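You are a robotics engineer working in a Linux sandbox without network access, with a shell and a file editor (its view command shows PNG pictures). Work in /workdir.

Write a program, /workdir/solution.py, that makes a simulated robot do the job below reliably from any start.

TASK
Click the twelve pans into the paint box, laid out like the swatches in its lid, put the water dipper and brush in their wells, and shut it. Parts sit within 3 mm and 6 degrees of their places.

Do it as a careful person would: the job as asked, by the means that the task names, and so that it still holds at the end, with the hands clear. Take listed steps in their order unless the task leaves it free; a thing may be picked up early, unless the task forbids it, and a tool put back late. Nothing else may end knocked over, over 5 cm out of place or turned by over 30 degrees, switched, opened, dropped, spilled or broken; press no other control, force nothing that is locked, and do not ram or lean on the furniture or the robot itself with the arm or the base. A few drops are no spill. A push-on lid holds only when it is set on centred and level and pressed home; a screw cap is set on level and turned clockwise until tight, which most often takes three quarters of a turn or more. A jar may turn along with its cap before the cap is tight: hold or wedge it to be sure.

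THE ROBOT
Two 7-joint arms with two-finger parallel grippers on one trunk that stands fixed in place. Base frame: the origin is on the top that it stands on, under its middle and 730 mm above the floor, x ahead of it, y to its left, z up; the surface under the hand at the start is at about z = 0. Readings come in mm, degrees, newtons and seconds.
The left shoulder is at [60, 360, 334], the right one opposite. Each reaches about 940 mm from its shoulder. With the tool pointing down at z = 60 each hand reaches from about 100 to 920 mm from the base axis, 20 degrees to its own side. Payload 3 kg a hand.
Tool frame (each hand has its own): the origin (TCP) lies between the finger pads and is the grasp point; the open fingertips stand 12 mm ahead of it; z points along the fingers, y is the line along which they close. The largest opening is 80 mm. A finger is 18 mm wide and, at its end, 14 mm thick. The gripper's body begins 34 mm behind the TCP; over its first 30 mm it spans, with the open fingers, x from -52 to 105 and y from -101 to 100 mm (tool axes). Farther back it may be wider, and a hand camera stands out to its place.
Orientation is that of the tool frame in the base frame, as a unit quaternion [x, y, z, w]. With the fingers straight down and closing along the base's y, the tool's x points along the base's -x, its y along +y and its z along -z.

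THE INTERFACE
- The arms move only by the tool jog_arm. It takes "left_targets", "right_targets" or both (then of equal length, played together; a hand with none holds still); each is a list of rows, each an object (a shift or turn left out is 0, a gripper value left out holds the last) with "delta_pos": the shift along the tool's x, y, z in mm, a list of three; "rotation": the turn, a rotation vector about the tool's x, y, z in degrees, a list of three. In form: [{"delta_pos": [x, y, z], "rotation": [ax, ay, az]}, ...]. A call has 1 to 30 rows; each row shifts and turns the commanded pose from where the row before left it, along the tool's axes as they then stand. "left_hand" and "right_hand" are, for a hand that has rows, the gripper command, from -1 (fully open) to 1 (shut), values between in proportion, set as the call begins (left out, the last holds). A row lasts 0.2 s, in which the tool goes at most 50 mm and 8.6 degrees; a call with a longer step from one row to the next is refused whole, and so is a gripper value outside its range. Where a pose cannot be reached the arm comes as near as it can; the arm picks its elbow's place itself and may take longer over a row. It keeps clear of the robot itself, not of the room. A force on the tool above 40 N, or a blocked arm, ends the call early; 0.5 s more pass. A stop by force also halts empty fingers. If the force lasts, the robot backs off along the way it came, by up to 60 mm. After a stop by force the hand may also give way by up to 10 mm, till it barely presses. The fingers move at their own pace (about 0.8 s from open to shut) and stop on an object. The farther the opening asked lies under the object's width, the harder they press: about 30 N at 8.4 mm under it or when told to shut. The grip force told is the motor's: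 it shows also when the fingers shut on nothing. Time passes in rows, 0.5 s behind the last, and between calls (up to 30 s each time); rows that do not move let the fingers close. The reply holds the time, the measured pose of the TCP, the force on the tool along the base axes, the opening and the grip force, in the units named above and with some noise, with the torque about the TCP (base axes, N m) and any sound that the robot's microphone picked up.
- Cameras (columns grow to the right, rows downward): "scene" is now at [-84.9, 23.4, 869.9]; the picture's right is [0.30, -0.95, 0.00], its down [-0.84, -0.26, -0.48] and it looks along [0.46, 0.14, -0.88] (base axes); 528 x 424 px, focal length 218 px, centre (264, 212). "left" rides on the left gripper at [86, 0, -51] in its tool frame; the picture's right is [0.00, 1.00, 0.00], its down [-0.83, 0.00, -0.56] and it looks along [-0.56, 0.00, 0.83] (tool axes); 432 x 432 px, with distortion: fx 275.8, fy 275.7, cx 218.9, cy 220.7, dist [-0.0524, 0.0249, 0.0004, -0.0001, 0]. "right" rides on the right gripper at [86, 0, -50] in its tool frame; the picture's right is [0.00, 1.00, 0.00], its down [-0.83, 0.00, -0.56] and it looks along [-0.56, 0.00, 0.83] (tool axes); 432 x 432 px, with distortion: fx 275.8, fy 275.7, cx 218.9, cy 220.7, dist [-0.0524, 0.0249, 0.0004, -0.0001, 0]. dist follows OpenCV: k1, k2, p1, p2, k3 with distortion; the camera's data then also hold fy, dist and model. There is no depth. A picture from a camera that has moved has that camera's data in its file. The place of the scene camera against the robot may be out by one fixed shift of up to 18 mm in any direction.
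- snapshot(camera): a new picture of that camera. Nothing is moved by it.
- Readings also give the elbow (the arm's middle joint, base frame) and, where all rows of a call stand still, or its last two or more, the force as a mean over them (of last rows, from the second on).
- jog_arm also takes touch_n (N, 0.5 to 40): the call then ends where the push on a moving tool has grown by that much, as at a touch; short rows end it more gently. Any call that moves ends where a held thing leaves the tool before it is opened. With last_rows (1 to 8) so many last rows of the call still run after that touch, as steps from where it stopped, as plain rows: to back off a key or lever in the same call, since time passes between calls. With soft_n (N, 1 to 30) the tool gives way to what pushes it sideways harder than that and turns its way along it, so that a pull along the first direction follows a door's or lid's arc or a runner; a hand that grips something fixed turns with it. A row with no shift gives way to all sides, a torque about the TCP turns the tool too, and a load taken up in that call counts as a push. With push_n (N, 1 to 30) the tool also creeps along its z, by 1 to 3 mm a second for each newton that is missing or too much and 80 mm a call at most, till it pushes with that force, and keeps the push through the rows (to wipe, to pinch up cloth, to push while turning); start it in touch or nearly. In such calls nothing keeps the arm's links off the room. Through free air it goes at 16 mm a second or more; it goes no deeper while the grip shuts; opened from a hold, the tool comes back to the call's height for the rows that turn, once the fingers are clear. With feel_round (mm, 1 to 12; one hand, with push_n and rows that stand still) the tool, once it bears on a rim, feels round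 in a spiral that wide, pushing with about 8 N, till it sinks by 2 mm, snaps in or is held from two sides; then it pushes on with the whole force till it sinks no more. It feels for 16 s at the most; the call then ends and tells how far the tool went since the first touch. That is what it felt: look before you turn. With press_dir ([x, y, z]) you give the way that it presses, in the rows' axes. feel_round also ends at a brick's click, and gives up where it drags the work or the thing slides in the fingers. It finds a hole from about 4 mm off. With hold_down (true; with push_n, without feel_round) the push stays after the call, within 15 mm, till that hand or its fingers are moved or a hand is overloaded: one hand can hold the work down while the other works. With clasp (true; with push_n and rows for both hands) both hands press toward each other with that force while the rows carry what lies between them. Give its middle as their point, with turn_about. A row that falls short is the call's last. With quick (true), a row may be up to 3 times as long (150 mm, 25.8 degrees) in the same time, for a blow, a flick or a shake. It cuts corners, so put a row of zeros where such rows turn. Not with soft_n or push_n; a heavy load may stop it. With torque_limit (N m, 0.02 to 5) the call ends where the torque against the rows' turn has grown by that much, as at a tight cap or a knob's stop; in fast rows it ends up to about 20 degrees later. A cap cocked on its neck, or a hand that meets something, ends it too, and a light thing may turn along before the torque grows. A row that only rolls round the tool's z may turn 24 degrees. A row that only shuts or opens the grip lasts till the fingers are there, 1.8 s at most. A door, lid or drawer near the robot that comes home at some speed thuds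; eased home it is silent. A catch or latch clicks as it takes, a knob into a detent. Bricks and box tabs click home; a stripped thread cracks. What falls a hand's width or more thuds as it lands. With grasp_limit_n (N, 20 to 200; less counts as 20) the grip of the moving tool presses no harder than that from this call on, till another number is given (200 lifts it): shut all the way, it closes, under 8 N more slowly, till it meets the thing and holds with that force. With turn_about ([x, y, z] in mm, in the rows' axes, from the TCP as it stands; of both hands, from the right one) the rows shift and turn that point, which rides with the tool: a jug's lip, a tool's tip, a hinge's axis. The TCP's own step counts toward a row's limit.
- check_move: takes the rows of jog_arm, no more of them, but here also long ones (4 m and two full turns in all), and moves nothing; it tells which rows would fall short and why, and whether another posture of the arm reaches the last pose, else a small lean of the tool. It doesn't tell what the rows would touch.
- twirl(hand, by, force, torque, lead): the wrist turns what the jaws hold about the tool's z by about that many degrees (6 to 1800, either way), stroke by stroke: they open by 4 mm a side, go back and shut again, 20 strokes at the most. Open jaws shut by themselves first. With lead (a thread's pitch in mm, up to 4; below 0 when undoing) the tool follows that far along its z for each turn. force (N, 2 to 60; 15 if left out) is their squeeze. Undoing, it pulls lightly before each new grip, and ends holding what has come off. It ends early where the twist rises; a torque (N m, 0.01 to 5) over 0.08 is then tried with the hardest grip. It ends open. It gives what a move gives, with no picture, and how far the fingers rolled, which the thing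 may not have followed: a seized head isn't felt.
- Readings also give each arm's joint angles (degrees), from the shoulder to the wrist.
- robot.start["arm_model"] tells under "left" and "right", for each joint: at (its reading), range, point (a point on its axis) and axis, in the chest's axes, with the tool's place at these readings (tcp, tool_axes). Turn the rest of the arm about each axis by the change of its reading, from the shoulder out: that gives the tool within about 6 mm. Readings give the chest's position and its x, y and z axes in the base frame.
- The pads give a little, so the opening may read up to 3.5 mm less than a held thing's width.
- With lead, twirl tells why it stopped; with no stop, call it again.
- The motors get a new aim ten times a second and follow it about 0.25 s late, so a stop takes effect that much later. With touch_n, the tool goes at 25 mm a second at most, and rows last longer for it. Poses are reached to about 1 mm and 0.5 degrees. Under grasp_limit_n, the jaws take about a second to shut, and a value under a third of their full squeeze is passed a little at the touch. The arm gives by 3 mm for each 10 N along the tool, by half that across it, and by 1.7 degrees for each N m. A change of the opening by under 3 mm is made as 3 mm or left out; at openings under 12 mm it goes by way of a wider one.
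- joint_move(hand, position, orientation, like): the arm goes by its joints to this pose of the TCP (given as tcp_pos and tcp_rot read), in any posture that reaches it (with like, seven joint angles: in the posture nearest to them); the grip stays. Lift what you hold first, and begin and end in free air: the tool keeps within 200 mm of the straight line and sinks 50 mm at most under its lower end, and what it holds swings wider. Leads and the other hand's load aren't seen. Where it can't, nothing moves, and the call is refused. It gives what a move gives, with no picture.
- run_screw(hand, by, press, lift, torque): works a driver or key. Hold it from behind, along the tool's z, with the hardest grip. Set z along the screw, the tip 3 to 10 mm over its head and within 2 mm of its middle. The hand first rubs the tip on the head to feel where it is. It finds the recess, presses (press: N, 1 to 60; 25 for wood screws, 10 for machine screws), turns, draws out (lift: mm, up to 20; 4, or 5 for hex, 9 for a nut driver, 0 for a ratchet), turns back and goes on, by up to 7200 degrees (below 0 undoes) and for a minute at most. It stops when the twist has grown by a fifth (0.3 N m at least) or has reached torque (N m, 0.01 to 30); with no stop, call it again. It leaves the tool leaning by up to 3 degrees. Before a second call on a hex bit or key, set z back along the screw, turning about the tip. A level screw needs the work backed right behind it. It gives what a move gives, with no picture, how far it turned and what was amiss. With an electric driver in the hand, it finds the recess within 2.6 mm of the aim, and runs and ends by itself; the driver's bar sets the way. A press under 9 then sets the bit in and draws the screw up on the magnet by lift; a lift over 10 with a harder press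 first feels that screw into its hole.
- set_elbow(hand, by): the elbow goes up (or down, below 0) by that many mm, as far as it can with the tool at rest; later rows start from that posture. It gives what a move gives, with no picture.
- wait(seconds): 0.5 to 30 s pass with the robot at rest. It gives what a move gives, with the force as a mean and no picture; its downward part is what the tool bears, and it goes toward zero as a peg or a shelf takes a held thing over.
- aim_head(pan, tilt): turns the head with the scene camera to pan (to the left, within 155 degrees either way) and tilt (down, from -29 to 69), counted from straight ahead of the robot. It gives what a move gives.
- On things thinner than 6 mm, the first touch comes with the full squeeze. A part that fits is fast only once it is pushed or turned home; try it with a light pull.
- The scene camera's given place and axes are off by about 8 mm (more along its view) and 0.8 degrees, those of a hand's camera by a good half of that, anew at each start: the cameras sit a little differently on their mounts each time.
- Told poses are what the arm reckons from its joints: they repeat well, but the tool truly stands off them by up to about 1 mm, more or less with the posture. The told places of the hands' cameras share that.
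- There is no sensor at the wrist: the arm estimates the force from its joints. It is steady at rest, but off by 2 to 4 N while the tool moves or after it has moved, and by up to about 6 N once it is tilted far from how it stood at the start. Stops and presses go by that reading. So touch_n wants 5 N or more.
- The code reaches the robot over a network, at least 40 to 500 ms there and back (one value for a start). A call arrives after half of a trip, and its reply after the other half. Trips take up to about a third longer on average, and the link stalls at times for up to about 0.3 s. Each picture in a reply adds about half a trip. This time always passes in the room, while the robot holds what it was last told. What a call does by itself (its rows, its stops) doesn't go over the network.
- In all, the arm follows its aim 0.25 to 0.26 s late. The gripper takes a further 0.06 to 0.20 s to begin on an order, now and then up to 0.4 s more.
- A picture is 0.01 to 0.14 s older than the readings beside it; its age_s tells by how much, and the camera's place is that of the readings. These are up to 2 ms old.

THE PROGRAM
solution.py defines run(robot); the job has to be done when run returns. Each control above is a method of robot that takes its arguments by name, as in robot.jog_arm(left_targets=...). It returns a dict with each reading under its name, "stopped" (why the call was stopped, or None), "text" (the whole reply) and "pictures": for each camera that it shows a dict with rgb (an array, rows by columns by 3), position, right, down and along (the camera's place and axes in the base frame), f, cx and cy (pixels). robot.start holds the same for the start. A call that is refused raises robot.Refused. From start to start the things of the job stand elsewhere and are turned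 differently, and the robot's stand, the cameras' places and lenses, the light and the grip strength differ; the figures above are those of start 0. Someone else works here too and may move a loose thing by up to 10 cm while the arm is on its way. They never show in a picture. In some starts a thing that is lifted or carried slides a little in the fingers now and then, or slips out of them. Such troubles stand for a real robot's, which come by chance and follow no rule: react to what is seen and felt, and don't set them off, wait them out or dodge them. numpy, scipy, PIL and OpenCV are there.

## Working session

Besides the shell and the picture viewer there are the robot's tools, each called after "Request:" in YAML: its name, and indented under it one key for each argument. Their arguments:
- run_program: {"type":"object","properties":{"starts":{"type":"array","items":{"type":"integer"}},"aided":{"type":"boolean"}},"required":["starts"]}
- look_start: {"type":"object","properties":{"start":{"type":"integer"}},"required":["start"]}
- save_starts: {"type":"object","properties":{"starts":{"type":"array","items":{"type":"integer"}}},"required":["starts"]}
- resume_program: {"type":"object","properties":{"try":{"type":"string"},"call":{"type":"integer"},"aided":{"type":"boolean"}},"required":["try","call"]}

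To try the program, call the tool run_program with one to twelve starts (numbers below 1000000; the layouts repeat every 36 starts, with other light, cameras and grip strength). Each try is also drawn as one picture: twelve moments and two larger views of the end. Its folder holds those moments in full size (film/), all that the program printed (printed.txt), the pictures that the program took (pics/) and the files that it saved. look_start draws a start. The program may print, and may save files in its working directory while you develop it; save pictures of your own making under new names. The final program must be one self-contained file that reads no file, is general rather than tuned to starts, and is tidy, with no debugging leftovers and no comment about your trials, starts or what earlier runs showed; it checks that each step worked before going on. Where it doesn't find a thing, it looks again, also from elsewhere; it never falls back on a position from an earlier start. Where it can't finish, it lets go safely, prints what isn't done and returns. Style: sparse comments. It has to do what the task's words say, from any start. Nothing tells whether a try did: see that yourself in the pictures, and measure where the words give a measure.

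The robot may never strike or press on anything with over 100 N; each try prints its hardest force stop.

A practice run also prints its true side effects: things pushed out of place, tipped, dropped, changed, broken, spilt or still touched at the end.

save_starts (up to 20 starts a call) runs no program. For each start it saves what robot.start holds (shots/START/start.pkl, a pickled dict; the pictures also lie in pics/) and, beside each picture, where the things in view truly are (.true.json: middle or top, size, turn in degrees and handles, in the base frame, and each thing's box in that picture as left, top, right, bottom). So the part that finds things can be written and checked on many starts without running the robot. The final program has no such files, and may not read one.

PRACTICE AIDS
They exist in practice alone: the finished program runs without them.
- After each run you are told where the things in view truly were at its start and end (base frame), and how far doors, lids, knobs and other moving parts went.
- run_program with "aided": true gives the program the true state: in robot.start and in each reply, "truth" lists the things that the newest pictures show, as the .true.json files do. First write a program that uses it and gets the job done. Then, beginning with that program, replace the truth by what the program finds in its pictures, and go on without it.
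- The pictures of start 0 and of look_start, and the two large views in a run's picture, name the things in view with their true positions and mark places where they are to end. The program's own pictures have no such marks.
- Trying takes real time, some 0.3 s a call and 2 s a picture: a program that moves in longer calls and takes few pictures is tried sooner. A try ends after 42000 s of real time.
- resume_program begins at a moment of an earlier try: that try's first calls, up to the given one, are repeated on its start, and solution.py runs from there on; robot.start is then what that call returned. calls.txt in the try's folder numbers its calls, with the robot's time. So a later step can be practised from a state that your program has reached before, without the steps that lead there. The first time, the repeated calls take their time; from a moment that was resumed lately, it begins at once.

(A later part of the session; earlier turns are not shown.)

```bash
cd /workdir && ls && wc -l src/*.py solution.py && cat dev/build.sh && cat src/a_geometry.py src/b_arm.py
```

```text
dev
pics
runs
shots
solution.py
src
start0
v
   219 src/a_geometry.py
   297 src/b_arm.py
   285 src/c_vision.py
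   245 src/d_parts.py
   290 src/e_scene.py
   498 src/f_job.py
  1875 solution.py
  3709 total
#!/bin/bash
cd /workdir
python3 - "$1" <<'P'
import sys,glob,re
s='\n\n\n'.join(open(f).read().strip('\n') for f in sorted(glob.glob('src/*.py')))+'\n'
if sys.argv[1]=='final': s=''.join(l for l in s.splitlines(True) if not l.rstrip().endswith('#D'))
else: s+=open('dev/hook.py').read()
open('solution.py','w').write(s); compile(s,'solution.py','exec'); print(len(s.splitlines()),'lines')
P
"""Fill the paint box like the swatches in its lid, stow the dipper and the brush, and shut it.

The left arm does the work, guided by its hand camera; the right one only fetches what lies
out of the left one's reach. Lengths are in mm, angles in degrees.
The box frame lies in the middle of the deck: x toward the dipper's well, y toward the hinge.
"""
import collections
import contextlib
import itertools

import cv2
import numpy as np
from scipy.optimize import linear_sum_assignment
from scipy.spatial.transform import Rotation

EX, EY, EZ = np.eye(3)
LEVEL = np.array([1.0, 1.0, 0.0])
DOWN = np.diag([-1.0, 1.0, -1.0])
TIP = 12.3

BOX_HALF = np.array([100.0, 67.5])
BOX_HEIGHT = 14.0
DECK_HALF = np.array([95.9, 63.5])
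WELLS = [np.array([-78.0 + 23.5 * i, y]) for y in (44.0, -6.0) for i in range(6)]
WELL_HALF = np.array([10.1, 15.6])
WELL_DEPTH = 5.0
DIPPER_WELL, DIPPER_WELL_RADIUS = np.array([73.0, 22.0]), 17.55
GROOVE, GROOVE_HALF = np.array([0.0, -49.0]), np.array([76.8, 6.6])
HINGE_Y, LID_LENGTH, LID_DEPTH, LID_WALL, LID_OPEN = 68.5, 136.0, 16.5, 2.5, 150.0
LID_CAGE = 46.0
SWATCHES = np.array([(x, 93.5 if y > 0 else 46.5, -14.0) for x, y in WELLS])
BOARD_HALF, BOARD_HEIGHT = np.array([380.0, 165.0]), 8.0
AREA = np.array([(-20.0, -190.0), (970.0, 424.0)])


class Trouble(Exception):
    """A step did not work out."""


class OutOfReach(Trouble):
    """The hand has no way to a part."""


class Dropped(Trouble):
    """The held part left the fingers."""


# Geometry

def norm(v):
    return np.linalg.norm(v, axis=-1)


def unit(v):
    v = np.asarray(v, float)
    return v / np.maximum(norm(v), 1e-12)[..., None]


def dot(a, b):
    return (a * b).sum(-1)


def angle_between(a, b):
    return np.degrees(np.arccos(np.clip(dot(unit(a), unit(b)), -1, 1)))


def turn(axis, degrees):
    vectors = np.asarray(degrees, float)[..., None] * unit(axis)
    return Rotation.from_rotvec(vectors, degrees=True).as_matrix()


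def swing(a, b, share=1.0):
    """The shortest rotation from direction a to b, or a share of it."""
    return turn(np.cross(a, b), share * angle_between(a, b))


def rotvec(R):
    return Rotation.from_matrix(R).as_rotvec(degrees=True)


def pose(R=np.eye(3), p=(0.0, 0.0, 0.0)):
    R, p = np.asarray(R, float), np.asarray(p, float)
    T = np.zeros(np.broadcast_shapes(R.shape[:-2], p.shape[:-1]) + (4, 4))
    T[..., :3, :3], T[..., :3, 3], T[..., 3, 3] = R, p, 1.0
    return T


def twist(v):
    return pose(Rotation.from_rotvec(v[3:], degrees=True).as_matrix(), v[:3])


def untwist(T):
    return np.r_[T[:3, 3], rotvec(T[:3, :3])]


def inv(T):
    return np.linalg.inv(T)


def apply(T, points):
    return np.asarray(points, float) @ T[:3, :3].T + T[:3, 3]


def shifted(T, by):
    return pose(T[..., :3, :3], T[..., :3, 3] + by)


def backed(T, by):
    return shifted(T, -by * T[..., :3, 2])


def grid(*axes):
    return np.array(list(itertools.product(*axes)), float)


def block(low, high, T=np.eye(4)):
    """An oriented box as five rows: three axes, centre, half sizes."""
    low, high = np.array(low, float), np.array(high, float)
    return np.vstack([T[:3, :3].T, apply(T, (low + high) / 2), np.abs(high - low) / 2])


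def placed(blocks, T):
    """Blocks (n, 5, 3) carried to poses (..., 4, 4), as (..., n, 5, 3)."""
    blocks = np.asarray(blocks)
    out = blocks @ np.swapaxes(T[..., None, :3, :3], -1, -2)
    out[..., 3, :] += T[..., None, :3, 3]
    out[..., 4, :] = blocks[..., 4, :]
    return out


def beyond(frame, half, point):
    """How far a point lies outside a rectangle in the frame's plane."""
    return (np.abs(apply(inv(frame), point)[:2]) - half).max()


def corners(b):
    return b[3] + (grid((-1, 1), (-1, 1), (-1, 1)) * b[4]) @ b[:3]


def distance_to(points, blocks):
    """Distances (..., n) from points to blocks."""
    local = np.einsum('...nk,njk->...nj', points[..., None, :] - blocks[:, 3], blocks[:, :3])
    return norm(np.maximum(np.abs(local) - blocks[:, 4], 0))


def clearance(bodies, obstacles, far=30.0):
    """The least gap, by separating axes, between each body (n, k, 5, 3) and the obstacles."""
    rough = distance_to(bodies[:, :, 3], obstacles) - norm(bodies[:, :, 4])[..., None]
    n, k, m = np.nonzero(rough < far)
    a, b = bodies[n, k], obstacles[m]
    crossed = np.cross(a[:, :3, None], b[:, None, :3]).reshape(-1, 9, 3) + 1e-6 * EZ
    axes = np.concatenate([a[:, :3], b[:, :3], unit(crossed)], axis=1)
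    gap = np.abs(dot(axes, (a[:, 3] - b[:, 3])[:, None]))
    for side in (a, b):
        gap -= dot(np.abs(axes @ np.swapaxes(side[:, :3], 1, 2)), side[:, None, 4])
    least = np.full(len(bodies), far)
    np.minimum.at(least, n, gap.max(1))
    return least


def hidden(eye, points, blocks, margin=0.0):
    """Whether the blocks stand between the eye and each point."""
    if len(blocks) == 0:
        return np.zeros(points.shape[:-1], bool)
    blocks = np.asarray(blocks)
    start = np.einsum('nk,njk->nj', eye - blocks[:, 3], blocks[:, :3])
    way = np.einsum('...k,njk->...nj', points - eye, blocks[:, :3]) + 1e-9
    reach = (blocks[:, 4] + margin) / np.abs(way)
    enter, leave = (-start / way - reach).max(-1), (-start / way + reach).min(-1)
    return ((enter < leave) & (enter < 1) & (leave > 0)).any(-1)


def finger_blocks(opening):
    pieces = ((9.0, 0.0, 14.0, -5.0, TIP), (10.0, 0.0, 21.0, -17.0, -5.0),
              (10.5, 6.0, 27.0, -36.0, -17.0))
    return np.array([block((-x, s * (opening / 2 + y0), z0), (x, s * (opening / 2 + y1), z1))
                     for s in (-1, 1) for x, y0, y1, z0, z1 in pieces])


HAND = np.array([
    block((-23, -104, -135), (23, 104, -32.5)),
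    block((-54, -20, -84), (0, 20, -40)),
    block((68, -18, -76), (108, 18, -36)),
    block((20, -10, -94), (70, 10, -54)),
    block((-46, -46, -290), (46, 46, -98)),
    block((-24, 40, -158), (24, 104, -108))])

MAST = np.array([
    block((-50, -36, 0), (50, 36, 58)),
    block((-36, -50, 0), (36, 50, 58)),
    block((-110, -24, 58), (77, 24, 108)),
    block((-90, -20, 108), (18, 20, 900))])
FOOT = np.array([
    block((-95, -90, 0), (135, 90, 30)),
    block((-60, -65, 30), (100, 65, 260)),
    block((-60, -40, 30), (125, 40, 260))])
PARKED_SHOULDER = block((2, -130, 275), (118, 130, 700))
ROBOT_FEET = np.concatenate([MAST] + [placed(FOOT, pose(p=y * EY)) for y in (360, -360)])


def hand_blocks(opening):
    return np.concatenate([finger_blocks(opening), HAND])


def lid_frame(box, angle):
    """x as in the box, y from the hinge to the latch, z out of the lid's inside."""
    return box @ pose(turn(EX, 180 - angle), (0, HINGE_Y, 0))


def base_block(box):
    return block((*-BOX_HALF, -BOX_HEIGHT), (*BOX_HALF, 0), box)


def lid_blocks(box, angle):
    x, y, z, wall = BOX_HALF[0], LID_LENGTH, -LID_DEPTH, LID_WALL
    pieces = (((-x, 0, z), (x, y, z + wall)),
              ((-x, 0, z), (x, wall, 0)), ((-x, y - wall, z), (x, y + 4, 0)),
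              ((-x, 0, z), (wall - x, y, 0)), ((x - wall, 0, z), (x, y, 0)))
    return [block(low, high, lid_frame(box, angle)) for low, high in pieces]
# The arm

class Kinematics:
    """An arm's model, for many postures at once."""

    REST = np.array([0.0, 10.0, 0.0, 120.0, 0.0, 55.0, -45.0])
    STIFFNESS = np.array([0.1, 0.1, 1.0, 0.1, 0.6, 0.2, 0.05])
    SEEDS = np.array([REST, (-50, 10, 15, 120, 60, 55, -45), (30, 10, -30, 120, -60, 55, -45),
                      (-35, 10, 45, 120, -30, 55, -45), (35, 10, -45, 120, 30, 55, -45)])
    STRAIGHTEST_ELBOW, STRAIGHTEST_WRIST, FOREARM_ROLL = 38.0, -12.0, 115.0

    def __init__(self, start, side):
        model = start['arm_model'][side]
        chest = pose(np.array(start['chest axes']).T, start['chest position'])
        self.zero = np.array(model['at'])
        self.points = apply(chest, model['point'])
        self.axes = unit(np.array(model['axis']) @ chest[:3, :3].T)
        self.tool = chest @ pose(np.array(model['tool_axes']).T, model['tcp'])
        self.low, self.high = (np.array(model['range']) + [4, -4]).T
        self.low[3], self.low[5] = self.STRAIGHTEST_ELBOW, self.STRAIGHTEST_WRIST
        self.low[4], self.high[4] = -self.FOREARM_ROLL, self.FOREARM_ROLL
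        self.shoulder = self.points[1]
        self.trunk = np.r_[MAST, placed([*FOOT, PARKED_SHOULDER], pose(p=-self.shoulder * EY))]

    def forward(self, q):
        """Tool poses, joint points and joint axes."""
        T, points, axes = np.eye(4)[None], [], []
        for i, (point, axis) in enumerate(zip(self.points, self.axes)):
            R = turn(axis, q[:, i] - self.zero[i])
            T = T @ pose(R, point - R @ point)
            points.append(T[:, :3, :3] @ point + T[:, :3, 3])
            axes.append(T[:, :3, :3] @ axis)
        return T @ self.tool, np.stack(points, 1), np.stack(axes, 1)

    def solve(self, goals, seeds, relax=0.25, rounds=40):
        """Postures for the goals, near to the seeds, and whether they reach them."""
        q = np.array(np.broadcast_to(seeds, (len(goals), 7)))
        for i in range(rounds + 1):
            T, points, axes = self.forward(q)
            miss = goals[:, :3, 3] - T[:, :3, 3]
            skew = rotvec(goals[:, :3, :3] @ np.swapaxes(T[:, :3, :3], 1, 2))
            if i == rounds:
                return q, (norm(miss) < 0.4) & (norm(skew) < 0.3)
            Jt = np.concatenate([np.cross(axes, T[:, None, :3, 3] - points) / 300, axes], axis=2)
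            J = np.swapaxes(Jt, 1, 2)
            drift = (relax if i < rounds - 12 else 0) * self.STIFFNESS * (seeds - q)
            error = np.c_[np.degrees(miss / 300), skew] - dot(J, drift[:, None])
            step = drift + (Jt @ np.linalg.solve(J @ Jt + 1e-3 * np.eye(6), error[..., None]))[..., 0]
            step /= np.maximum(np.abs(step).max(1, keepdims=True) / 25, 1)
            q = q + step
            if i < rounds - 30:
                q[:, 6] += dot(skew, axes[:, 6]) - dot(step, dot(axes, axes[:, 6:]))
                q[:, 6] = (q[:, 6] - self.REST[6] + 180) % 360 - 180 + self.REST[6]
            q = np.clip(q, self.low, self.high)

    def seeds(self, goals):
        """Starting postures (n, k, 7) with the arm facing each goal."""
        out = goals[:, :3, 3] - self.shoulder
        ahead = self.points[6] - self.shoulder
        swung = np.degrees(np.arctan2(out[:, 1], out[:, 0]) - np.arctan2(ahead[1], ahead[0]))
        q = np.tile(self.SEEDS, (len(goals), 1, 1))
        q[:, :, 0] += (self.zero[0] + swung * self.axes[0, 2])[:, None]
        return q

    def strain(self, q):
        room = np.minimum(q - self.low, self.high - q)
        return (self.STIFFNESS * ((q - self.REST) / 45) ** 2 + 3 * np.exp(-room / 5)).sum(-1)

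    def link_gaps(self, q, obstacles):
        """How far balls round the elbow, the forearm and the wrist stay from the obstacles."""
        _, points, axes = self.forward(q)
        elbow = [points[:, 3] + aside * axes[:, 3] for aside in (-55, 0, 55)]
        inward = axes[:, 4] * np.sign(dot(points[:, 3] - points[:, 4], axes[:, 4]))[:, None]
        forearm = [points[:, 4] + back * inward + aside * axes[:, 5]
                   for back in range(0, 301, 60) for aside in (0, 70) if back + aside < 310]
        return distance_to(np.stack(elbow + forearm, 1), np.r_[obstacles, self.trunk]).min((1, 2)) - 66


class Arm:
    """Moves one arm and keeps track of its commanded pose."""

    def __init__(self, robot, side, obstacles):
        self.robot, self.side, self.obstacles = robot, side, obstacles
        self.model = Kinematics(robot.start, side)
        self.reading = robot.start
        self.command = self.tool
        self.load = None
        self.sounds = ''

    def read(self, name):
        return np.array(self.reading[f'{self.side}_{name}'])

    @property
    def tool(self):
        return pose(Rotation.from_quat(self.read('tcp_rot')).as_matrix(), self.read('tcp_pos'))

    @property
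    def joints(self):
        return self.read('joint angles')

    @property
    def opening(self):
        return float(self.read('opening'))

    @property
    def force(self):
        return self.read('wrist_force')

    def body(self, opening=None):
        hand = hand_blocks(self.opening if opening is None else opening)
        return hand if self.load is None else np.concatenate([hand, self.load[None]])

    def take_reply(self, reply):
        self.reading = reply
        self.sounds += ''.join(s for s in reply['text'].splitlines() if s.startswith('heard'))
        if reply['stopped'] or 'out of reach' in reply['text']:
            self.command = self.tool
        if self.load is not None and (self.opening < 3.5 or 'left the' in (reply['stopped'] or '')):
            self.load = None
            raise Dropped('the part slipped out of the fingers')

    def rows(self, goals, step):
        out, at = [], self.command
        for goal in goals:
            shift, spin = goal[:3, 3] - at[:3, 3], rotvec(at[:3, :3].T @ goal[:3, :3])
            n = int(max(1, np.ceil(norm(shift) / step), np.ceil(norm(spin) / 8)))
            for i in range(n):
                R = at[:3, :3] @ turn(spin, norm(spin) * i / n)
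                out.append({'delta_pos': (shift @ R / n).tolist(), 'rotation': (spin / n).tolist()})
            at = goal
        return out

    def move(self, *goals, step=35.0, opening=None, **options):
        """Go straight through the goals; False if the arm was stopped or fell short."""
        rows = self.rows(goals, step)
        if opening is not None:
            options[f'{self.side}_hand'] = float(np.clip(1 - opening / 40, -1, 1))
        for i in range(0, len(rows), 30):
            reply = self.robot.jog_arm(**{f'{self.side}_targets': rows[i:i + 30]}, **options)
            self.command = goals[-1]
            self.take_reply(reply)
            if reply['stopped'] or 'out of reach' in reply['text']:
                return False
        return True

    def in_reach(self, *goals):
        rows = self.rows(goals, 35.0)[:30]
        return 'fall short' not in self.robot.check_move(**{f'{self.side}_targets': rows})['text']

    def grip(self, opening):
        self.move(self.command, self.command, opening=opening)
        for _ in range(3):
            if abs(self.opening - opening) < 1.5 or self.read('gripper_force') > 10:
                break
            self.move(self.command, self.command)

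    def settle(self, goal, within, tries=5):
        """Bring the tool over the goal; a small hop breaks the joints' dead band."""
        for _ in range(tries):
            miss = goal[:3, 3] - self.tool[:3, 3]
            if norm((miss @ goal[:3, :3])[:2]) < within and norm(miss) < 1.0:
                break
            aim = pose(goal[:3, :3], self.command[:3, 3] + miss * (0.5 if norm(miss) < 1.2 else 0.9))
            self.move(backed(aim, 2.5), aim)

    def gaps(self, tools, q, body, obstacles):
        return np.minimum(clearance(placed(body, tools), np.r_[obstacles, ROBOT_FEET]),
                          self.model.link_gaps(q, obstacles))

    def choices(self, paths, costs, body, obstacles, margin):
        """Yield (index, first posture) for tool paths (n, k, 4, 4) that are free and in reach."""
        costs, model = np.asarray(costs, float), self.model
        wrist = backed(paths, 207)[..., :3, 3] - model.shoulder
        along = dot(wrist, paths[..., :3, 2])
        stretch = np.hypot(along, np.sqrt(np.maximum(dot(wrist, wrist) - along ** 2, 0)) - 88)
        order = np.argsort(costs, kind='stable')
        order = order[(stretch[order] < 716).all(1)]
        solid = np.concatenate([obstacles, ROBOT_FEET])
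        body = np.broadcast_to(body, (len(paths),) + body.shape[-3:])
        for many in np.array_split(order, len(order) // 400 + 1):
            for k in reversed(range(paths.shape[1])):
                many = many[clearance(placed(body[many], paths[many, k]), solid, margin + 1) > margin]
            for i in range(0, len(many), 24):
                seeds = model.seeds(paths[many[i:i + 24], -1])
                index = np.repeat(many[i:i + 24], seeds.shape[1])
                q, good = model.solve(paths[index, -1], seeds.reshape(-1, 7))
                room = model.link_gaps(q, obstacles)
                strain = model.strain(q) + 3 * np.exp(-room / 15)
                good &= room > margin
                for k in reversed(range(paths.shape[1] - 1)):
                    q, reached = model.solve(paths[index, k], q, 0, 10)
                    good &= reached
                    strain = np.maximum(strain, model.strain(q))
                total = costs[index] + strain + np.abs(q - self.joints).max(1) / 60
                told = set()
                for j in np.argsort(total):
                    if good[j] and index[j] not in told:
                        told.add(index[j])
                        yield index[j], q[j]

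    def lifted(self, T, height):
        """A pose above T, drawn back along the tool and out from the arm's own foot."""
        rise, out = max(height - T[2, 3], 0), (T[:3, 3] - self.model.shoulder) * LEVEL
        room = np.clip(260 + 0.4 * height - norm(out), 0, 2 * height)
        return shifted(T, rise * EZ - min(rise, 40) * T[:3, 2] * LEVEL + room * unit(out))

    def route(self, goal, posture):
        """The lowest free way up from here, over by the joints and down to the goal; or None."""
        body, obstacles = self.body(), self.obstacles()
        best, widest = None, 0.0
        for height in (0, 75, 105, 140, 190, 260, 340):
            legs = np.concatenate([np.linspace(T, self.lifted(T, height), 8) for T in (self.command, goal)])
            q, good = self.model.solve(legs, np.repeat([self.joints, posture], 8, 0), 0, 20)
            if norm(legs[7, :3, 3] - legs[0, :3, 3]) < 1:
                q[:8], good[:8] = self.joints, True
            if not good[4:].all():
                continue
            across = np.linspace(q[7], q[15], 40)
            over = self.gaps(self.model.forward(across)[0], across, body, obstacles).min()
            straight = self.gaps(legs, q, body, obstacles).reshape(2, 8)
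            if over > widest + 1 and (straight.min(1) > np.minimum(straight[:, 0] - 1, 2)).all():
                best, widest = (legs[7], legs[15], q[15]), over
            if widest > 18:
                break
        return best

    def swing_to(self, goal, posture):
        """Go by the joints, in two stages where the whole way is refused."""
        try:
            reply = self.robot.joint_move(hand=self.side, position=goal[:3, 3].tolist(), like=posture.tolist(),
                                          orientation=Rotation.from_matrix(goal[:3, :3]).as_quat().tolist())
        except self.robot.Refused:
            halfway = (self.joints + posture) / 2
            return (np.abs(posture - halfway).max() > 15
                    and self.swing_to(self.model.forward(halfway[None])[0][0], halfway)
                    and np.abs(self.joints - halfway).max() < 12 and self.swing_to(goal, posture))
        self.command = goal
        self.take_reply(reply)
        return not reply['stopped']

    def travel(self, goal, posture):
        """Follow a route, planned anew after each rise; False if the arm did not get to its end."""
        for _ in range(4):
            route = self.route(goal, posture)
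            if route is None:
                return False
            if norm(route[0][:3, 3] - self.command[:3, 3]) < 1:
                break
            self.move(route[0])
        else:
            return False
        _, there, posture = route
        near = np.abs(posture - self.joints).max() < 14
        if not (near and self.move(there)) and not self.swing_to(there, posture):
            return False
        if norm(there[:3, 3] - goal[:3, 3]) > 1:
            self.move(goal)
        if norm(self.tool[:3, 3] - self.command[:3, 3]) > 4:
            self.command = self.tool
        return norm(self.tool[:3, 3] - goal[:3, 3]) < 6

    def begin_any(self, paths, costs, body, obstacles, margin):
        """Go to the first pose of the cheapest path that can be followed, and tell its index."""
        tries = 0
        for index, posture in itertools.islice(self.choices(paths, costs, body, obstacles, margin), 80):
            first, *rest = paths[index]
            before = self.reading
            if self.travel(first, posture) and (not rest or self.in_reach(*rest)):
                return index
            tries += self.reading is not before
            if tries == 10:
                break
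        return None

    def park(self):
        """Raise the hand before its own shoulder, out of the other arm's way."""
        goals = pose(turn(EZ, [0, 60, -60]) @ DOWN, (350, self.model.shoulder[1], 560))
        if self.begin_any(goals[:, None], np.zeros(3), self.body(), self.obstacles(), 16.0) is None:
            raise Trouble(f'the {self.side} arm could not make way')

    def touch(self, way, depth, step=1.0):
        """Feel along a direction; True if something was met."""
        return not self.move(shifted(self.command, way * depth), step=step, touch_n=6)

    def press(self, way, sound, limit):
        """From a touch, press in steps till the sound comes, and give way to sideways force."""
        resting, start = self.force, self.command
        for _ in range(14):
            force = self.force - resting
            push = -dot(force, way)
            note('  press', force, self.force, self.tool[:3, 3], self.sounds)  #D
            if sound in self.sounds or push > limit - 2 or norm(self.force) > 36:
                break
            deeper = np.clip((limit - push) / 6, 1.0, 3.0)
            if not self.move(shifted(self.command, way * deeper + 0.15 * (force + push * way)), step=1.5):
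                break
        self.move(start, step=5)
```

```bash
cd /workdir && cat src/f_job.py | head -420
```

```text
# Grasps

HOVER = 40.0
MOST_ATTEMPTS = 70
GRIP_HEIGHT = {PAN: 12.0, DIPPER: 11.0, BRUSH: 9.7}
PLAY = {PAN: 1.0, DIPPER: 1.8, BRUSH: 2.8}
SET_DOWN_LEANS = np.arange(-21.0, 46.0, 6.0)
NUDGES = ((0, 0), (0, 0), (0.7, 0), (-0.7, 0), (0, 0.7), (0, -0.7), (1.4, 0), (-1.4, 0))


def seating_grasps(shape):
    """Tool poses in the part's frame from which it can go straight into its seat, with their costs."""
    spin, along = grid(np.arange(0, 360, 15 if shape is DIPPER else 180),
                       (-14, 2, -30) if shape is BRUSH else (0,)).T
    grasps = pose(turn(EZ, spin) @ DOWN, along[:, None] * EX + GRIP_HEIGHT[shape] * EZ)
    return grasps, np.abs(along - along[0]) / 8


def fetching_grasps(shape, T):
    """Grasps that only serve to bring a part into the open and set it upright, with their costs."""
    skews = (0, -12, 12, -24, 24, -39, 39)
    if shape is PAN:
        frames = [(frame, side * along, cost + 5 * abs(side)) for side in (0, -1, 1)
                  for frame, along, cost in ((np.eye(3), 6, 0), (turn(EZ, 90), 11, 1.5), (turn(EX, 90), 10, 3))]
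    elif shape is DIPPER:
        frames, skews = [(turn(EZ, spin), 0, 0) for spin in range(0, 180, 15)], (0,)
    else:
        frames = [(np.eye(3), along, abs(along + 14) / 10) for along in (-14, 10, -35, -52, 38)]
        skews += (-55, 55)
    flip, pitch, roll, skew, back, lift = grid(
        (0, 180), np.arange(0, 360, 7.5), (0, -12, 12, -24, 24), skews, (7, 11), (0, 2.5, 5)).T
    up, set_down_ups = T[2, :3], turn(EY, -SET_DOWN_LEANS) @ -EZ
    skewed, turned = turn(up, skew), turn(EZ, flip) @ turn(EY, pitch) @ turn(EX, roll)
    grasps, costs = [], []
    for frame, along, cost in frames:
        R = skewed @ frame @ turned
        lean, reach = angle_between(R[:, :, 2], -up), back - lift * (R[:, :, 2] @ up)
        tilt_left = angle_between(R[:, None, 2], set_down_ups).min(1)
        total = (cost + lean / 15 + np.abs(roll) / 4 + np.abs(skew) / 5 + (reach - 7) / 3
                 + tilt_left / 6 + 8 * (tilt_left > 40))
        good = (lean < 55) & (reach < TIP)
        points = along * np.cross(frame[:, 1], up) + lift[:, None] * up
        grasps.append(backed(pose(R, points), back[:, None])[good])
        costs.append(total[good])
    return np.concatenate(grasps), np.concatenate(costs)


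def width_across(shape, grasps):
    across = np.abs(grasps[..., :3, 1])
    if shape is DIPPER:
        return 2 * (shape.half[0] * norm(across[..., :2]) + shape.half[2] * across[..., 2])
    if shape is BRUSH:
        return (12.5 + 18 * across[..., 0]) / norm(across[..., 1:])
    return 2 * across @ shape.half


def grasp_options(part):
    """Grasps in the part's frame, finger openings, costs, and whether each serves for seating."""
    seating, cheap = seating_grasps(part.shape)
    fetching, dear = fetching_grasps(part.shape, part.pose)
    grasps, costs = np.concatenate([seating, fetching]), np.r_[cheap, dear + 30]
    direct = np.arange(len(grasps)) < len(seating)
    if part.failures > 1:
        costs = costs + np.random.default_rng(part.failures).uniform(0, 12, len(costs)) + 30 * direct
    width = width_across(part.shape, grasps)
    openings = np.ceil(np.r_[width + 14, width + 6])
    return np.r_[grasps, grasps], openings, np.r_[costs, costs + 6], np.r_[direct, direct]


def lid_sweep(box, along, flip, tilt, aside):
    """Tool poses that take the lid's edge between the open fingers and lead it down."""
    poses = []
    for angle in np.linspace(LID_OPEN + 4, 12, 15):
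        lowering = np.clip((110 - angle) / 50, 0, 1)
        corner = apply(lid_frame(box, angle), (along, LID_LENGTH, -LID_DEPTH * (1 - lowering)))
        R = box[:3, :3] @ turn(EX, np.interp(angle, (12, LID_OPEN), (tilt, -tilt))) @ DOWN
        pad = (0, LID_CAGE / 2 * (1 - 2 * lowering), -2)
        poses.append(pose(R @ turn(EY, aside) @ turn(EZ, flip), corner - R @ pad))
    return np.array([backed(poses[0], 45)] + poses + [backed(poses[-1], 45)])


class Hand:
    """Takes loose parts up and sets them down."""

    def __init__(self, scene, arm):
        self.scene, self.arm = scene, arm
        self.part = self.held = None

    def hold(self, part, held):
        self.part, self.held = part, held
        self.arm.load = part.shape.block(held)

    def let_go(self, wider):
        self.arm.load = self.part = None
        self.arm.grip(min(self.arm.opening + wider, 80))

    def approaches(self, part, grasps, openings, costs):
        sizes, size_of = np.unique(openings, return_inverse=True)
        bodies = np.array([hand_blocks(size) for size in sizes])[size_of]
        goals = part.pose @ grasps
        return np.stack([backed(goals, HOVER), goals], 1), costs, bodies, self.scene.obstacles(part), 1.0

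    def can_reach(self, part):
        return next(self.arm.choices(*self.approaches(part, *grasp_options(part)[:3])), None) is not None

    def last_look(self, part):
        """The part's pose as the camera has it from just above the grasp."""
        scene = self.scene
        if self.arm is not scene.arm:
            return part.pose
        view = scene.camera.shoot()
        fit = fit_part([view] + part.views[:2], part.shape, part.pose, (1, 1, 0.5, 0.3, 0.3, 2),
                       scene.occluders(part))
        note('  hover', untwist(inv(part.pose) @ fit.pose), fit.match, fit.pose[:3, 3])  #D
        if not scene.borne_out(part, fit.pose, [view]) and part.failures < 2:
            raise Trouble(f'the {part.shape.name} does not lie as it did')
        return fit.pose

    def reach_down(self, goal):
        arm = self.arm
        for _ in range(2):
            if arm.move(goal, step=5, touch_n=8) or norm(arm.tool[:3, 3] - goal[:3, 3]) < 2:
                return
        arm.move(backed(arm.command, HOVER))
        raise Trouble('the fingers met something on their way down')

    def pick(self, part):
        """Take a part up; True if the grasp serves for seating it."""
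        arm, shape = self.arm, part.shape
        grasps, openings, costs, direct = grasp_options(part)
        k = arm.begin_any(*self.approaches(part, grasps, openings, costs))
        if k is None:
            raise OutOfReach(f'no way to take hold of a {shape.name}')
        note('grasp', arm.side, 'direct' if direct[k] else 'FETCH', untwist(grasps[k]), 'cost', costs[k], 'lean', angle_between((part.pose @ grasps[k])[:3, 2], -EZ), arm.joints)  #D
        arm.grip(openings[k])
        lying = self.last_look(part)
        goal = lying @ grasps[k]
        arm.move(backed(goal, 24))
        goal = shifted(goal, np.clip(arm.command[:3, 3] - arm.tool[:3, 3], -1, 1) * 0.5)
        self.reach_down(goal)
        arm.grip(0)
        width = width_across(shape, grasps[k])
        note('  gripped', arm.opening, width, arm.tool[:3, 3] - goal[:3, 3])  #D
        if arm.opening < 4.5:
            arm.grip(openings[k])
            arm.move(backed(arm.command, HOVER))
            raise Trouble(f'the fingers missed a {shape.name}')
        held = inv(arm.tool) @ lying
        if shape is DIPPER:
            held = pose(swing(-EZ, held[:3, 2]) @ DOWN, held[:3, 3])
        if shape is BRUSH and not direct[k]:
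            held = pose(swing(held[:3, 0], held[:3, 0] * (1, 0, 1))) @ held
        self.scene.parts.remove(part)
        self.hold(part, pose(held[:3, :3], held[:3, 3] * (1, 0, 1)))
        arm.move(shifted(backed(arm.command, 4), 4 * EZ), backed(arm.command, HOVER), step=12)
        return direct[k] and abs(arm.opening + 0.8 - width) < 2.5

    def set_down(self):
        """Put the held part, as upright as the grasp allows, on a free place within easy reach."""
        arm, scene, shape = self.arm, self.scene, self.part.shape
        spots = apply(scene.board, grid(np.arange(-330, 331, 30), np.arange(-75, 136, 30), [0]))
        spots = spots[spots[:, 0] > 220]
        tall = np.array(scene.box_blocks() + list(ROBOT_FEET))
        room = np.minimum(distance_to(spots, np.array(scene.loose_blocks() + list(tall))).min(1),
                          distance_to(spots + 40 * EZ, tall).min(1) - 40)
        stretch = norm(spots[:, :2] - scene.arm.model.shoulder[:2])
        awkward = (np.maximum(norm(shape.half) + 50 - room, 0) / 2 + norm(spots - arm.tool[:3, 3]) / 100
                   + np.maximum(np.abs(stretch - 520) - 170, 0) / 5)
        spot, yaw, lean = grid(np.argsort(awkward)[:12], np.arange(0, 360, 30), SET_DOWN_LEANS).T
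        spot = spot.astype(int)
        R = turn(EZ, yaw) @ DOWN @ turn(EY, lean) @ self.held[:3, :3]
        rests = pose(R, spots[spot] + shape.depth(R)[:, None] * EZ)
        goals = rests @ inv(self.held)
        costs = awkward[spot] + angle_between(R[:, :, 2], EZ) / 3
        paths = np.stack([shifted(goals, HOVER * EZ), shifted(goals, 3 * EZ)], 1)
        k = arm.begin_any(paths, costs, arm.body(min(arm.opening + 14, 80)), scene.obstacles(), 2.0)
        if k is None:
            raise Trouble(f'no place to set a {shape.name} down')
        note('set down', rests[k][:3, 3], 'lean', lean[k], 'tilt', angle_between(R[k, :, 2], EZ))  #D
        arm.move(shifted(goals[k], 12 * EZ), step=15)
        arm.touch(-EZ, 13, step=2)
        scene.parts.append(Part(shape, rests[k], self.part.colours))
        self.let_go(14)
        arm.move(shifted(backed(arm.command, HOVER), 5 * EZ), step=15)

    def recover(self):
        """Free the hand after a step that failed."""
        arm = self.arm
        if arm.load is not None:
            with contextlib.suppress(Dropped):
                arm.move(shifted(arm.command, 20 * EZ), step=10)
                self.set_down()
        if self.part:
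            self.scene.leads.append(np.r_[arm.tool[:2, 3], 13.0])
            self.part = None
        arm.move(shifted(arm.command, 15 * EZ))
        arm.grip(80)

    def withdraw(self):
        arm = self.arm
        if arm.load is not None:
            arm.load = None
            arm.touch(-EZ, arm.tool[2, 3], step=4)
            self.let_go(10)
        arm.move(shifted(backed(arm.command, 40), EZ * max(120 - arm.command[2, 3], 0)))


# The job

class Job:
    def __init__(self, robot):
        self.scene = scene = Scene(robot)
        self.arm, self.camera = scene.arm, scene.camera
        self.hand, self.helper = Hand(scene, scene.arm), Hand(scene, Arm(robot, 'right', scene.obstacles))
        self.slides, self.attempts, self.shut = collections.Counter(), 0, False
        self.box_drawn = np.zeros(3)

    def check_hold(self, view):
        """See how far the held part has slid down in the fingers; False if it is not to be relied on."""
        part, held, tool = self.hand.part, self.hand.held, view.tool
        fits = [fit_part([view], HELD_PAN if part.shape is PAN else part.shape, tool @ shifted(held, slide * EZ),
                         (0.15, 0.6, 1.5, 0.3, 0.8, 1), axes=tool[:3, :3], reaches=(1.6, 1, 1))
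                for slide in (0, 1.5, 3)]
        fit = max(fits, key=lambda fit: fit.evidence + 8 * (fit is fits[0]))
        slide = (inv(tool) @ fit.pose - held)[:3, 3]
        note('  held', untwist(pose(DOWN) @ held), 'slide', slide, rotvec((inv(tool) @ fit.pose @ inv(held))[:3, :3]), np.array([f.evidence for f in fits]))  #D
        if fit.evidence < (15 if abs(slide[2]) < 1 else 35) or not -1.5 < slide[2] < 4:
            return False
        self.hand.hold(part, shifted(held, slide * (0, 0.5, 1)))
        return True

    def carry_over(self, seat):
        """Bring the held part over its seat; tell the seat's pose in the box as it will be entered."""
        arm, scene = self.arm, self.scene
        homes = seat.pose @ pose(turn(EZ, [0] if seat.shape is BRUSH else [0, 180]))
        goals = scene.box @ homes @ inv(self.hand.held)
        paths = np.stack([shifted(goals, 20 * scene.box[:3, 2]), goals], 1)
        costs = np.abs((inv(scene.box) @ goals @ self.camera.mount)[:, 0, 3]) / 60
        k = arm.begin_any(paths, costs, arm.body(), np.array(scene.furniture()), 1.0)
        if k is None:
            raise Trouble(f'no way to carry a {seat.shape.name} to its well')
        return homes[k]

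    def insert(self, k):
        """Lower the held part into its seat, looking and feeling for the way in."""
        arm, scene, seat, shape = self.arm, self.scene, SEATS[k], SEATS[k].shape
        home = self.carry_over(seat)
        arm.sounds = ''
        for nudge in NUDGES:
            view = self.camera.shoot()
            if not scene.track_box(view):
                scene.regain_box()
                home = self.carry_over(seat)
                continue
            if not self.check_hold(view) and self.slides[k] < 3:
                self.slides[k] += 1
                raise Trouble(f'the {shape.name} has slid in the fingers')
            up = scene.box[:3, 2]
            goal = scene.box @ shifted(home, (*nudge, 0)) @ inv(self.hand.held)
            above = shifted(goal, up * (WELL_DEPTH + 2))
            height = max(dot(arm.command[:3, 3] - above[:3, 3], up), 3)
            arm.move(shifted(above, up * height), above, step=6)
            arm.settle(above, 0.25)
            note('  above', (arm.tool[:3, 3] - above[:3, 3]) @ scene.box[:3, :3], rotvec(above[:3, :3].T @ arm.tool[:3, :3]))  #D
            for _ in range(2):
                arm.touch(-up, dot(arm.tool[:3, 3] - goal[:3, 3], up) + 1.0)
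                left = dot(arm.tool[:3, 3] - goal[:3, 3], up)
                note('  touch', (arm.tool[:3, 3] - goal[:3, 3]) @ scene.box[:3, :3], arm.force)  #D
                if left < WELL_DEPTH - 1.7 * (shape is not BRUSH):
                    return
            note('  BLOCKED', nudge)  #D
            arm.move(shifted(arm.command, 6 * up), step=6)
        raise Trouble(f'a {shape.name} would not go into its well')

    def press_on(self, point, sound, limit):
        """Press on a point of the box with shut fingertips; tell how high above it they were stopped."""
        arm, box = self.arm, self.scene.box
        up = box[:3, 2]
        goal = pose(swing(arm.command[:3, 2], -up) @ arm.command[:3, :3], apply(box, point) + TIP * up)
        arm.move(shifted(goal, 10 * up), step=15)
        arm.grip(0)
        arm.move(shifted(goal, 5 * up))
        for _ in range(2):
            arm.touch(-up, dot(arm.tool[:3, 3] - goal[:3, 3], up) + 4, step=1.5)
            height = dot(arm.tool[:3, 3] - goal[:3, 3], up)
            if height < 2.5:
                break
        note('  top', height, arm.sounds)  #D
        if -3 < height < 3.5:
            arm.press(-up, sound, limit)
        arm.move(shifted(goal, 30 * up), step=15)
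        return height

    def is_seated(self, k, view):
        scene, (shape, home) = self.scene, SEATS[k]
        others = contents(scene.box, scene.filled - {k})
        deck = block((*-BOX_HALF, -BOX_HEIGHT), (*BOX_HALF, -1), scene.box)
        fit = fit_part([view], shape, scene.box @ home, (1, 0.5, 1, 2, 2, 2), others + [deck], scene.box[:3, :3])
        off = untwist(inv(scene.box @ home) @ fit.pose)
        note('  seated', k, off, np.array(fit[1:]))  #D
        return fit.match > 0.25 and fit.evidence > 25 and norm(off[:3]) < PLAY[shape] and norm(off[3:]) < 5

    def examine(self, part):
        """Take a close look at a part, from a new side after each failure."""
        scene, place = self.scene, part.pose[:3, 3]
        distance = 180 if part.shape is BRUSH else 145
        facing = part.pose[:3, 2] * LEVEL * 0.7 + EZ
        if part.failures:
            facing = facing + 0.4 * turn(EZ, 130 * part.failures) @ EX
        if scene.on_box(place):
            scene.review(scene.look_round(place, distance, 40 * part.failures))
        else:
            scene.review(scene.look(place, distance, facing))

    def stow(self, part):
        """One attempt at bringing a part nearer to its seat."""
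        scene = self.scene
        self.examine(part)
        if part not in scene.parts:
            return
        k, doubt = scene.seats_for_parts().get(part, (None, np.inf))
        note('STOW', part.shape.name, k, doubt, part.pose[:3, 3], len(part.colours), 't', self.arm.reading['t'])  #D
        if part.colours and doubt > 0.5 * (1 + part.failures * (PAN not in scene.missing())):
            if not scene.on_box(part.pose[:3, 3]):
                raise Trouble('the colour of a pan is in doubt')
            doubt = np.inf
        try:
            ready = self.hand.pick(part)
        except OutOfReach:
            if part.failures and self.make_room(part) or not self.helper.can_reach(part):
                raise
            return self.fetch(part)
        if ready and np.isfinite(doubt):
            self.insert(k)
            self.secure(k)
        else:
            self.hand.set_down()

    def fetch(self, part):
        """Have the right hand bring a part within the left one's reach."""
        self.arm.park()
        try:
            self.helper.pick(part)
            self.helper.set_down()
        finally:
            self.helper.recover()
            self.helper.arm.park()

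    def make_room(self, part):
        """Move a close neighbour, or else the box, away from a part; False if neither is in the way."""
        scene, place = self.scene, part.pose[:3, 3]
        for other, bounds in zip(scene.parts, scene.loose_blocks()):
            if other is not part and distance_to(place, bounds[None]) < 45 and self.hand.can_reach(other):
                self.hand.pick(other)
                self.hand.set_down()
                return True
        shifts, centre = 36 * RING, scene.box[:3, 3]
        moved = placed(scene.box_blocks(), pose(p=shifts))
        free = clearance(moved, np.array(scene.furniture()[2:] + scene.loose_blocks() + list(ROBOT_FEET))) > 2
        limit = max(beyond(scene.board, BOARD_HALF, centre), -60)
        ways = [i for i in np.flatnonzero(free) if beyond(scene.board, BOARD_HALF, centre + shifts[i]) <= limit]
        if not ways or distance_to(place + 60 * EZ, np.array(scene.box_blocks())).min() > 130:
            return False
        self.draw_box(shifts[max(ways, key=lambda i: distance_to(place + 40 * EZ, moved[i]).min())])
        return True

    def draw_box(self, shift):
        """Slide the box by one of its pans."""
        arm, scene, box = self.arm, self.scene, self.scene.box
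        pans = [k for k in scene.filled if SEATS[k].shape is PAN]
        if not pans:
            return
        k = min(pans, key=lambda k: norm(WELLS[k] - (0, 40)))
        goals = box @ SEATS[k].pose @ seating_grasps(PAN)[0]
        paths = np.stack([backed(goals, HOVER), goals, shifted(goals, shift)], 1)
        i = arm.begin_any(paths, np.zeros(len(paths)), arm.body(), np.array(scene.furniture()), 1.0)
        if i is None or not scene.track_box(self.camera.shoot()):
            return
        goal = scene.box @ inv(box) @ goals[i]
        note('DRAW BOX', shift, k)  #D
        arm.grip(36)
        arm.sounds = ''
        arm.move(backed(goal, 12), step=15)
        arm.settle(backed(goal, 12), 0.5)
        self.hand.reach_down(goal)
        arm.grip(0)
        arm.move(shifted(arm.command, 0.7 * EZ), shifted(arm.command, shift + 0.7 * EZ), step=3)
        self.box_drawn += (arm.tool - goal)[:3, 3] * LEVEL
        scene.box = arm.tool @ inv(goal) @ scene.box
        self.secure(k, presses=1)

    def secure(self, k, presses=3):
        """Let go of a part in its seat, click it home if it is a pan, and see that it sits."""
        arm, scene, (shape, home) = self.arm, self.scene, SEATS[k]
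        self.hand.let_go(5)
        arm.move(shifted(arm.command, scene.box[:3, 2] * (16 if shape is PAN else 45)), step=10)
        for _ in range(presses if shape is PAN else 0):
            if self.press_on(home[:3, 3] + shape.half[2] * EZ, 'snap', 34) > 3.5 or 'snap' in arm.sounds:
                break
        arm.grip(80)
        view = self.camera.shoot()
        scene.filled.add(k)
        scene.track_box(view)
        if not self.is_seated(k, view) and 'snap' not in arm.sounds:
            scene.strike_off(k)

    def next_part(self):
        """Strays on the box come first, then the pans, the nearest of them first."""
        scene, origin = self.scene, self.arm.tool[:3, 3]

        def turn_of(part):
            place = part.pose[:3, 3]
            stray = scene.on_box(place) and part.failures < 2
            return not stray, (PAN, DIPPER, BRUSH).index(part.shape), part.failures, norm(place - origin)

        return min((part for part in scene.seats_for_parts() if part.failures < 6), default=None, key=turn_of)

    def fill(self):
        scene, fruitless = self.scene, 0
        while self.attempts < MOST_ATTEMPTS:
```

```bash
cd /workdir && cat src/f_job.py | tail -n +421; cat dev/hook.py
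```

```text
            scene.follow_leads()
            part = self.next_part()
            if scene.missing() and fruitless < (1 if part and part.shape is PAN else 2):
                scene.search_everywhere()
                fruitless += bool(scene.missing())
                part = self.next_part()
            if part is None:
                return
            self.attempts += 1
            try:
                self.stow(part)
            except Trouble as trouble:
                print(f'Trying again: {trouble}.')
                part.failures += 1
                self.hand.recover()

    def inspect(self):
        """Look the filled box over, and strike off what does not sit in its seat."""
        scene = self.scene
        doubtful = set(scene.filled)
        for lean in (0, 20, -20):
            for view in scene.look(scene.box[:3, 3], 200, scene.box[:3, :3] @ turn(EX, lean) @ EZ):
                if not scene.track_box(view):
                    scene.regain_box()
                doubtful = {k for k in doubtful if not self.is_seated(k, view)}
            if not doubtful:
                break
        for k in doubtful:
            scene.strike_off(k)
        return not doubtful

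    def shut_lid(self):
        arm, scene = self.arm, self.scene
        ways = grid((-45, 45, -75, 75), (0, 180), (30, 20), (0, -15, 15, -30, 30))
        costs = np.abs(ways) @ (0.1, 0, -0.3, 0.1)
        for _ in range(3):
            paths = np.array([lid_sweep(scene.box, *way) for way in ways])
            arm.grip(LID_CAGE)
            around = np.array(scene.furniture() + [base_block(scene.box)])
            k = arm.begin_any(paths, costs, arm.body(), around, 2.0)
            if k is None:
                raise Trouble('the lid is out of reach')
            note('lid', ways[k], arm.joints)  #D
            arm.sounds = ''
            arm.move(*paths[k, 1:], step=11)
            scene.lid_angle = 0.0
            height = self.press_on(np.array([0, 14 - BOX_HALF[1], LID_DEPTH]), 'click', 32)
            self.shut = abs(height) < 4 and 'click' in arm.sounds
            if self.shut:
                return
            scene.lid_angle = LID_OPEN
        raise Trouble('the lid did not click shut')

    def work(self):
        self.helper.arm.park()
        self.scene.explore()
        for _ in range(3):
            self.fill()
            if norm(self.box_drawn) > 25:
                self.draw_box(-self.box_drawn)
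            if self.inspect():
                break
        if len(self.scene.filled) == len(SEATS):
            self.shut_lid()

    def undone(self):
        counts = ((shape.name, len(self.scene.free_seats(shape))) for shape in (PAN, DIPPER, BRUSH))
        return [f'{n} {name} not in place' for name, n in counts if n] + ['lid not shut'] * (not self.shut)


def run(robot):
    job = Job(robot)
    for step in (job.work, job.helper.withdraw, job.hand.withdraw):
        try:
            step()
        except (Trouble, robot.Refused) as trouble:
            print(f'Stopped: {trouble}.')
    print('Not done: ' + ', '.join(job.undone()) + '.' if job.undone() else 'The paint box is filled and shut.')


import pickle as _pk, time as _tm, traceback as _tb
np.set_printoptions(suppress=True,precision=2,linewidth=250)
_NOTES=open('notes.txt','w')
def note(*a):
    _NOTES.write('[%d] '%(len(REC.log)-1)+' '.join('%.2f'%x if isinstance(x,(float,np.floating)) else str(x) for x in a)+'\n'); _NOTES.flush()
CAP=1500
_print=print
def print(*a):
    note('PRINT',*a); _print(*a)
class _Rec:
    def __init__(s, r):
        s._r=r; s.start=r.start; s.Refused=r.Refused; s.log=[('start',{},r.start)]
    def __getattr__(s, name):
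        f=getattr(s._r,name)
        def call(**kw):
            if len(s.log)>CAP: raise KeyError('dev cap')
            try: out=f(**kw)
            except s.Refused as e:
                s.log.append((name,kw,str(e))); note('   REFUSED',name,str(e)[:200]); raise
            s.log.append((name,kw,out))
            ex=[x[:200] for x in out['text'].split('\n') if not x.startswith(('left_','right_','t:','chest','head','taken','left joints','right joints','every row')) and 'changed by as much' not in x]
            if ex: note('   call',name,ex)
            return out
        return call
_run=run
def run(robot):
    r=_Rec(robot); t=_tm.process_time(); w=_tm.time(); globals()['REC']=r
    try: _run(r)
    except Exception:
        print(_tb.format_exc()[-900:])
    finally:
        _pk.dump(r.log,open('log.pkl','wb'))
        print('cpu %.0f s, wall %.0f s, %d calls, %d pictures'%(_tm.process_time()-t,_tm.time()-w,len(r.log),sum(l[0]=='snapshot' for l in r.log)))
```

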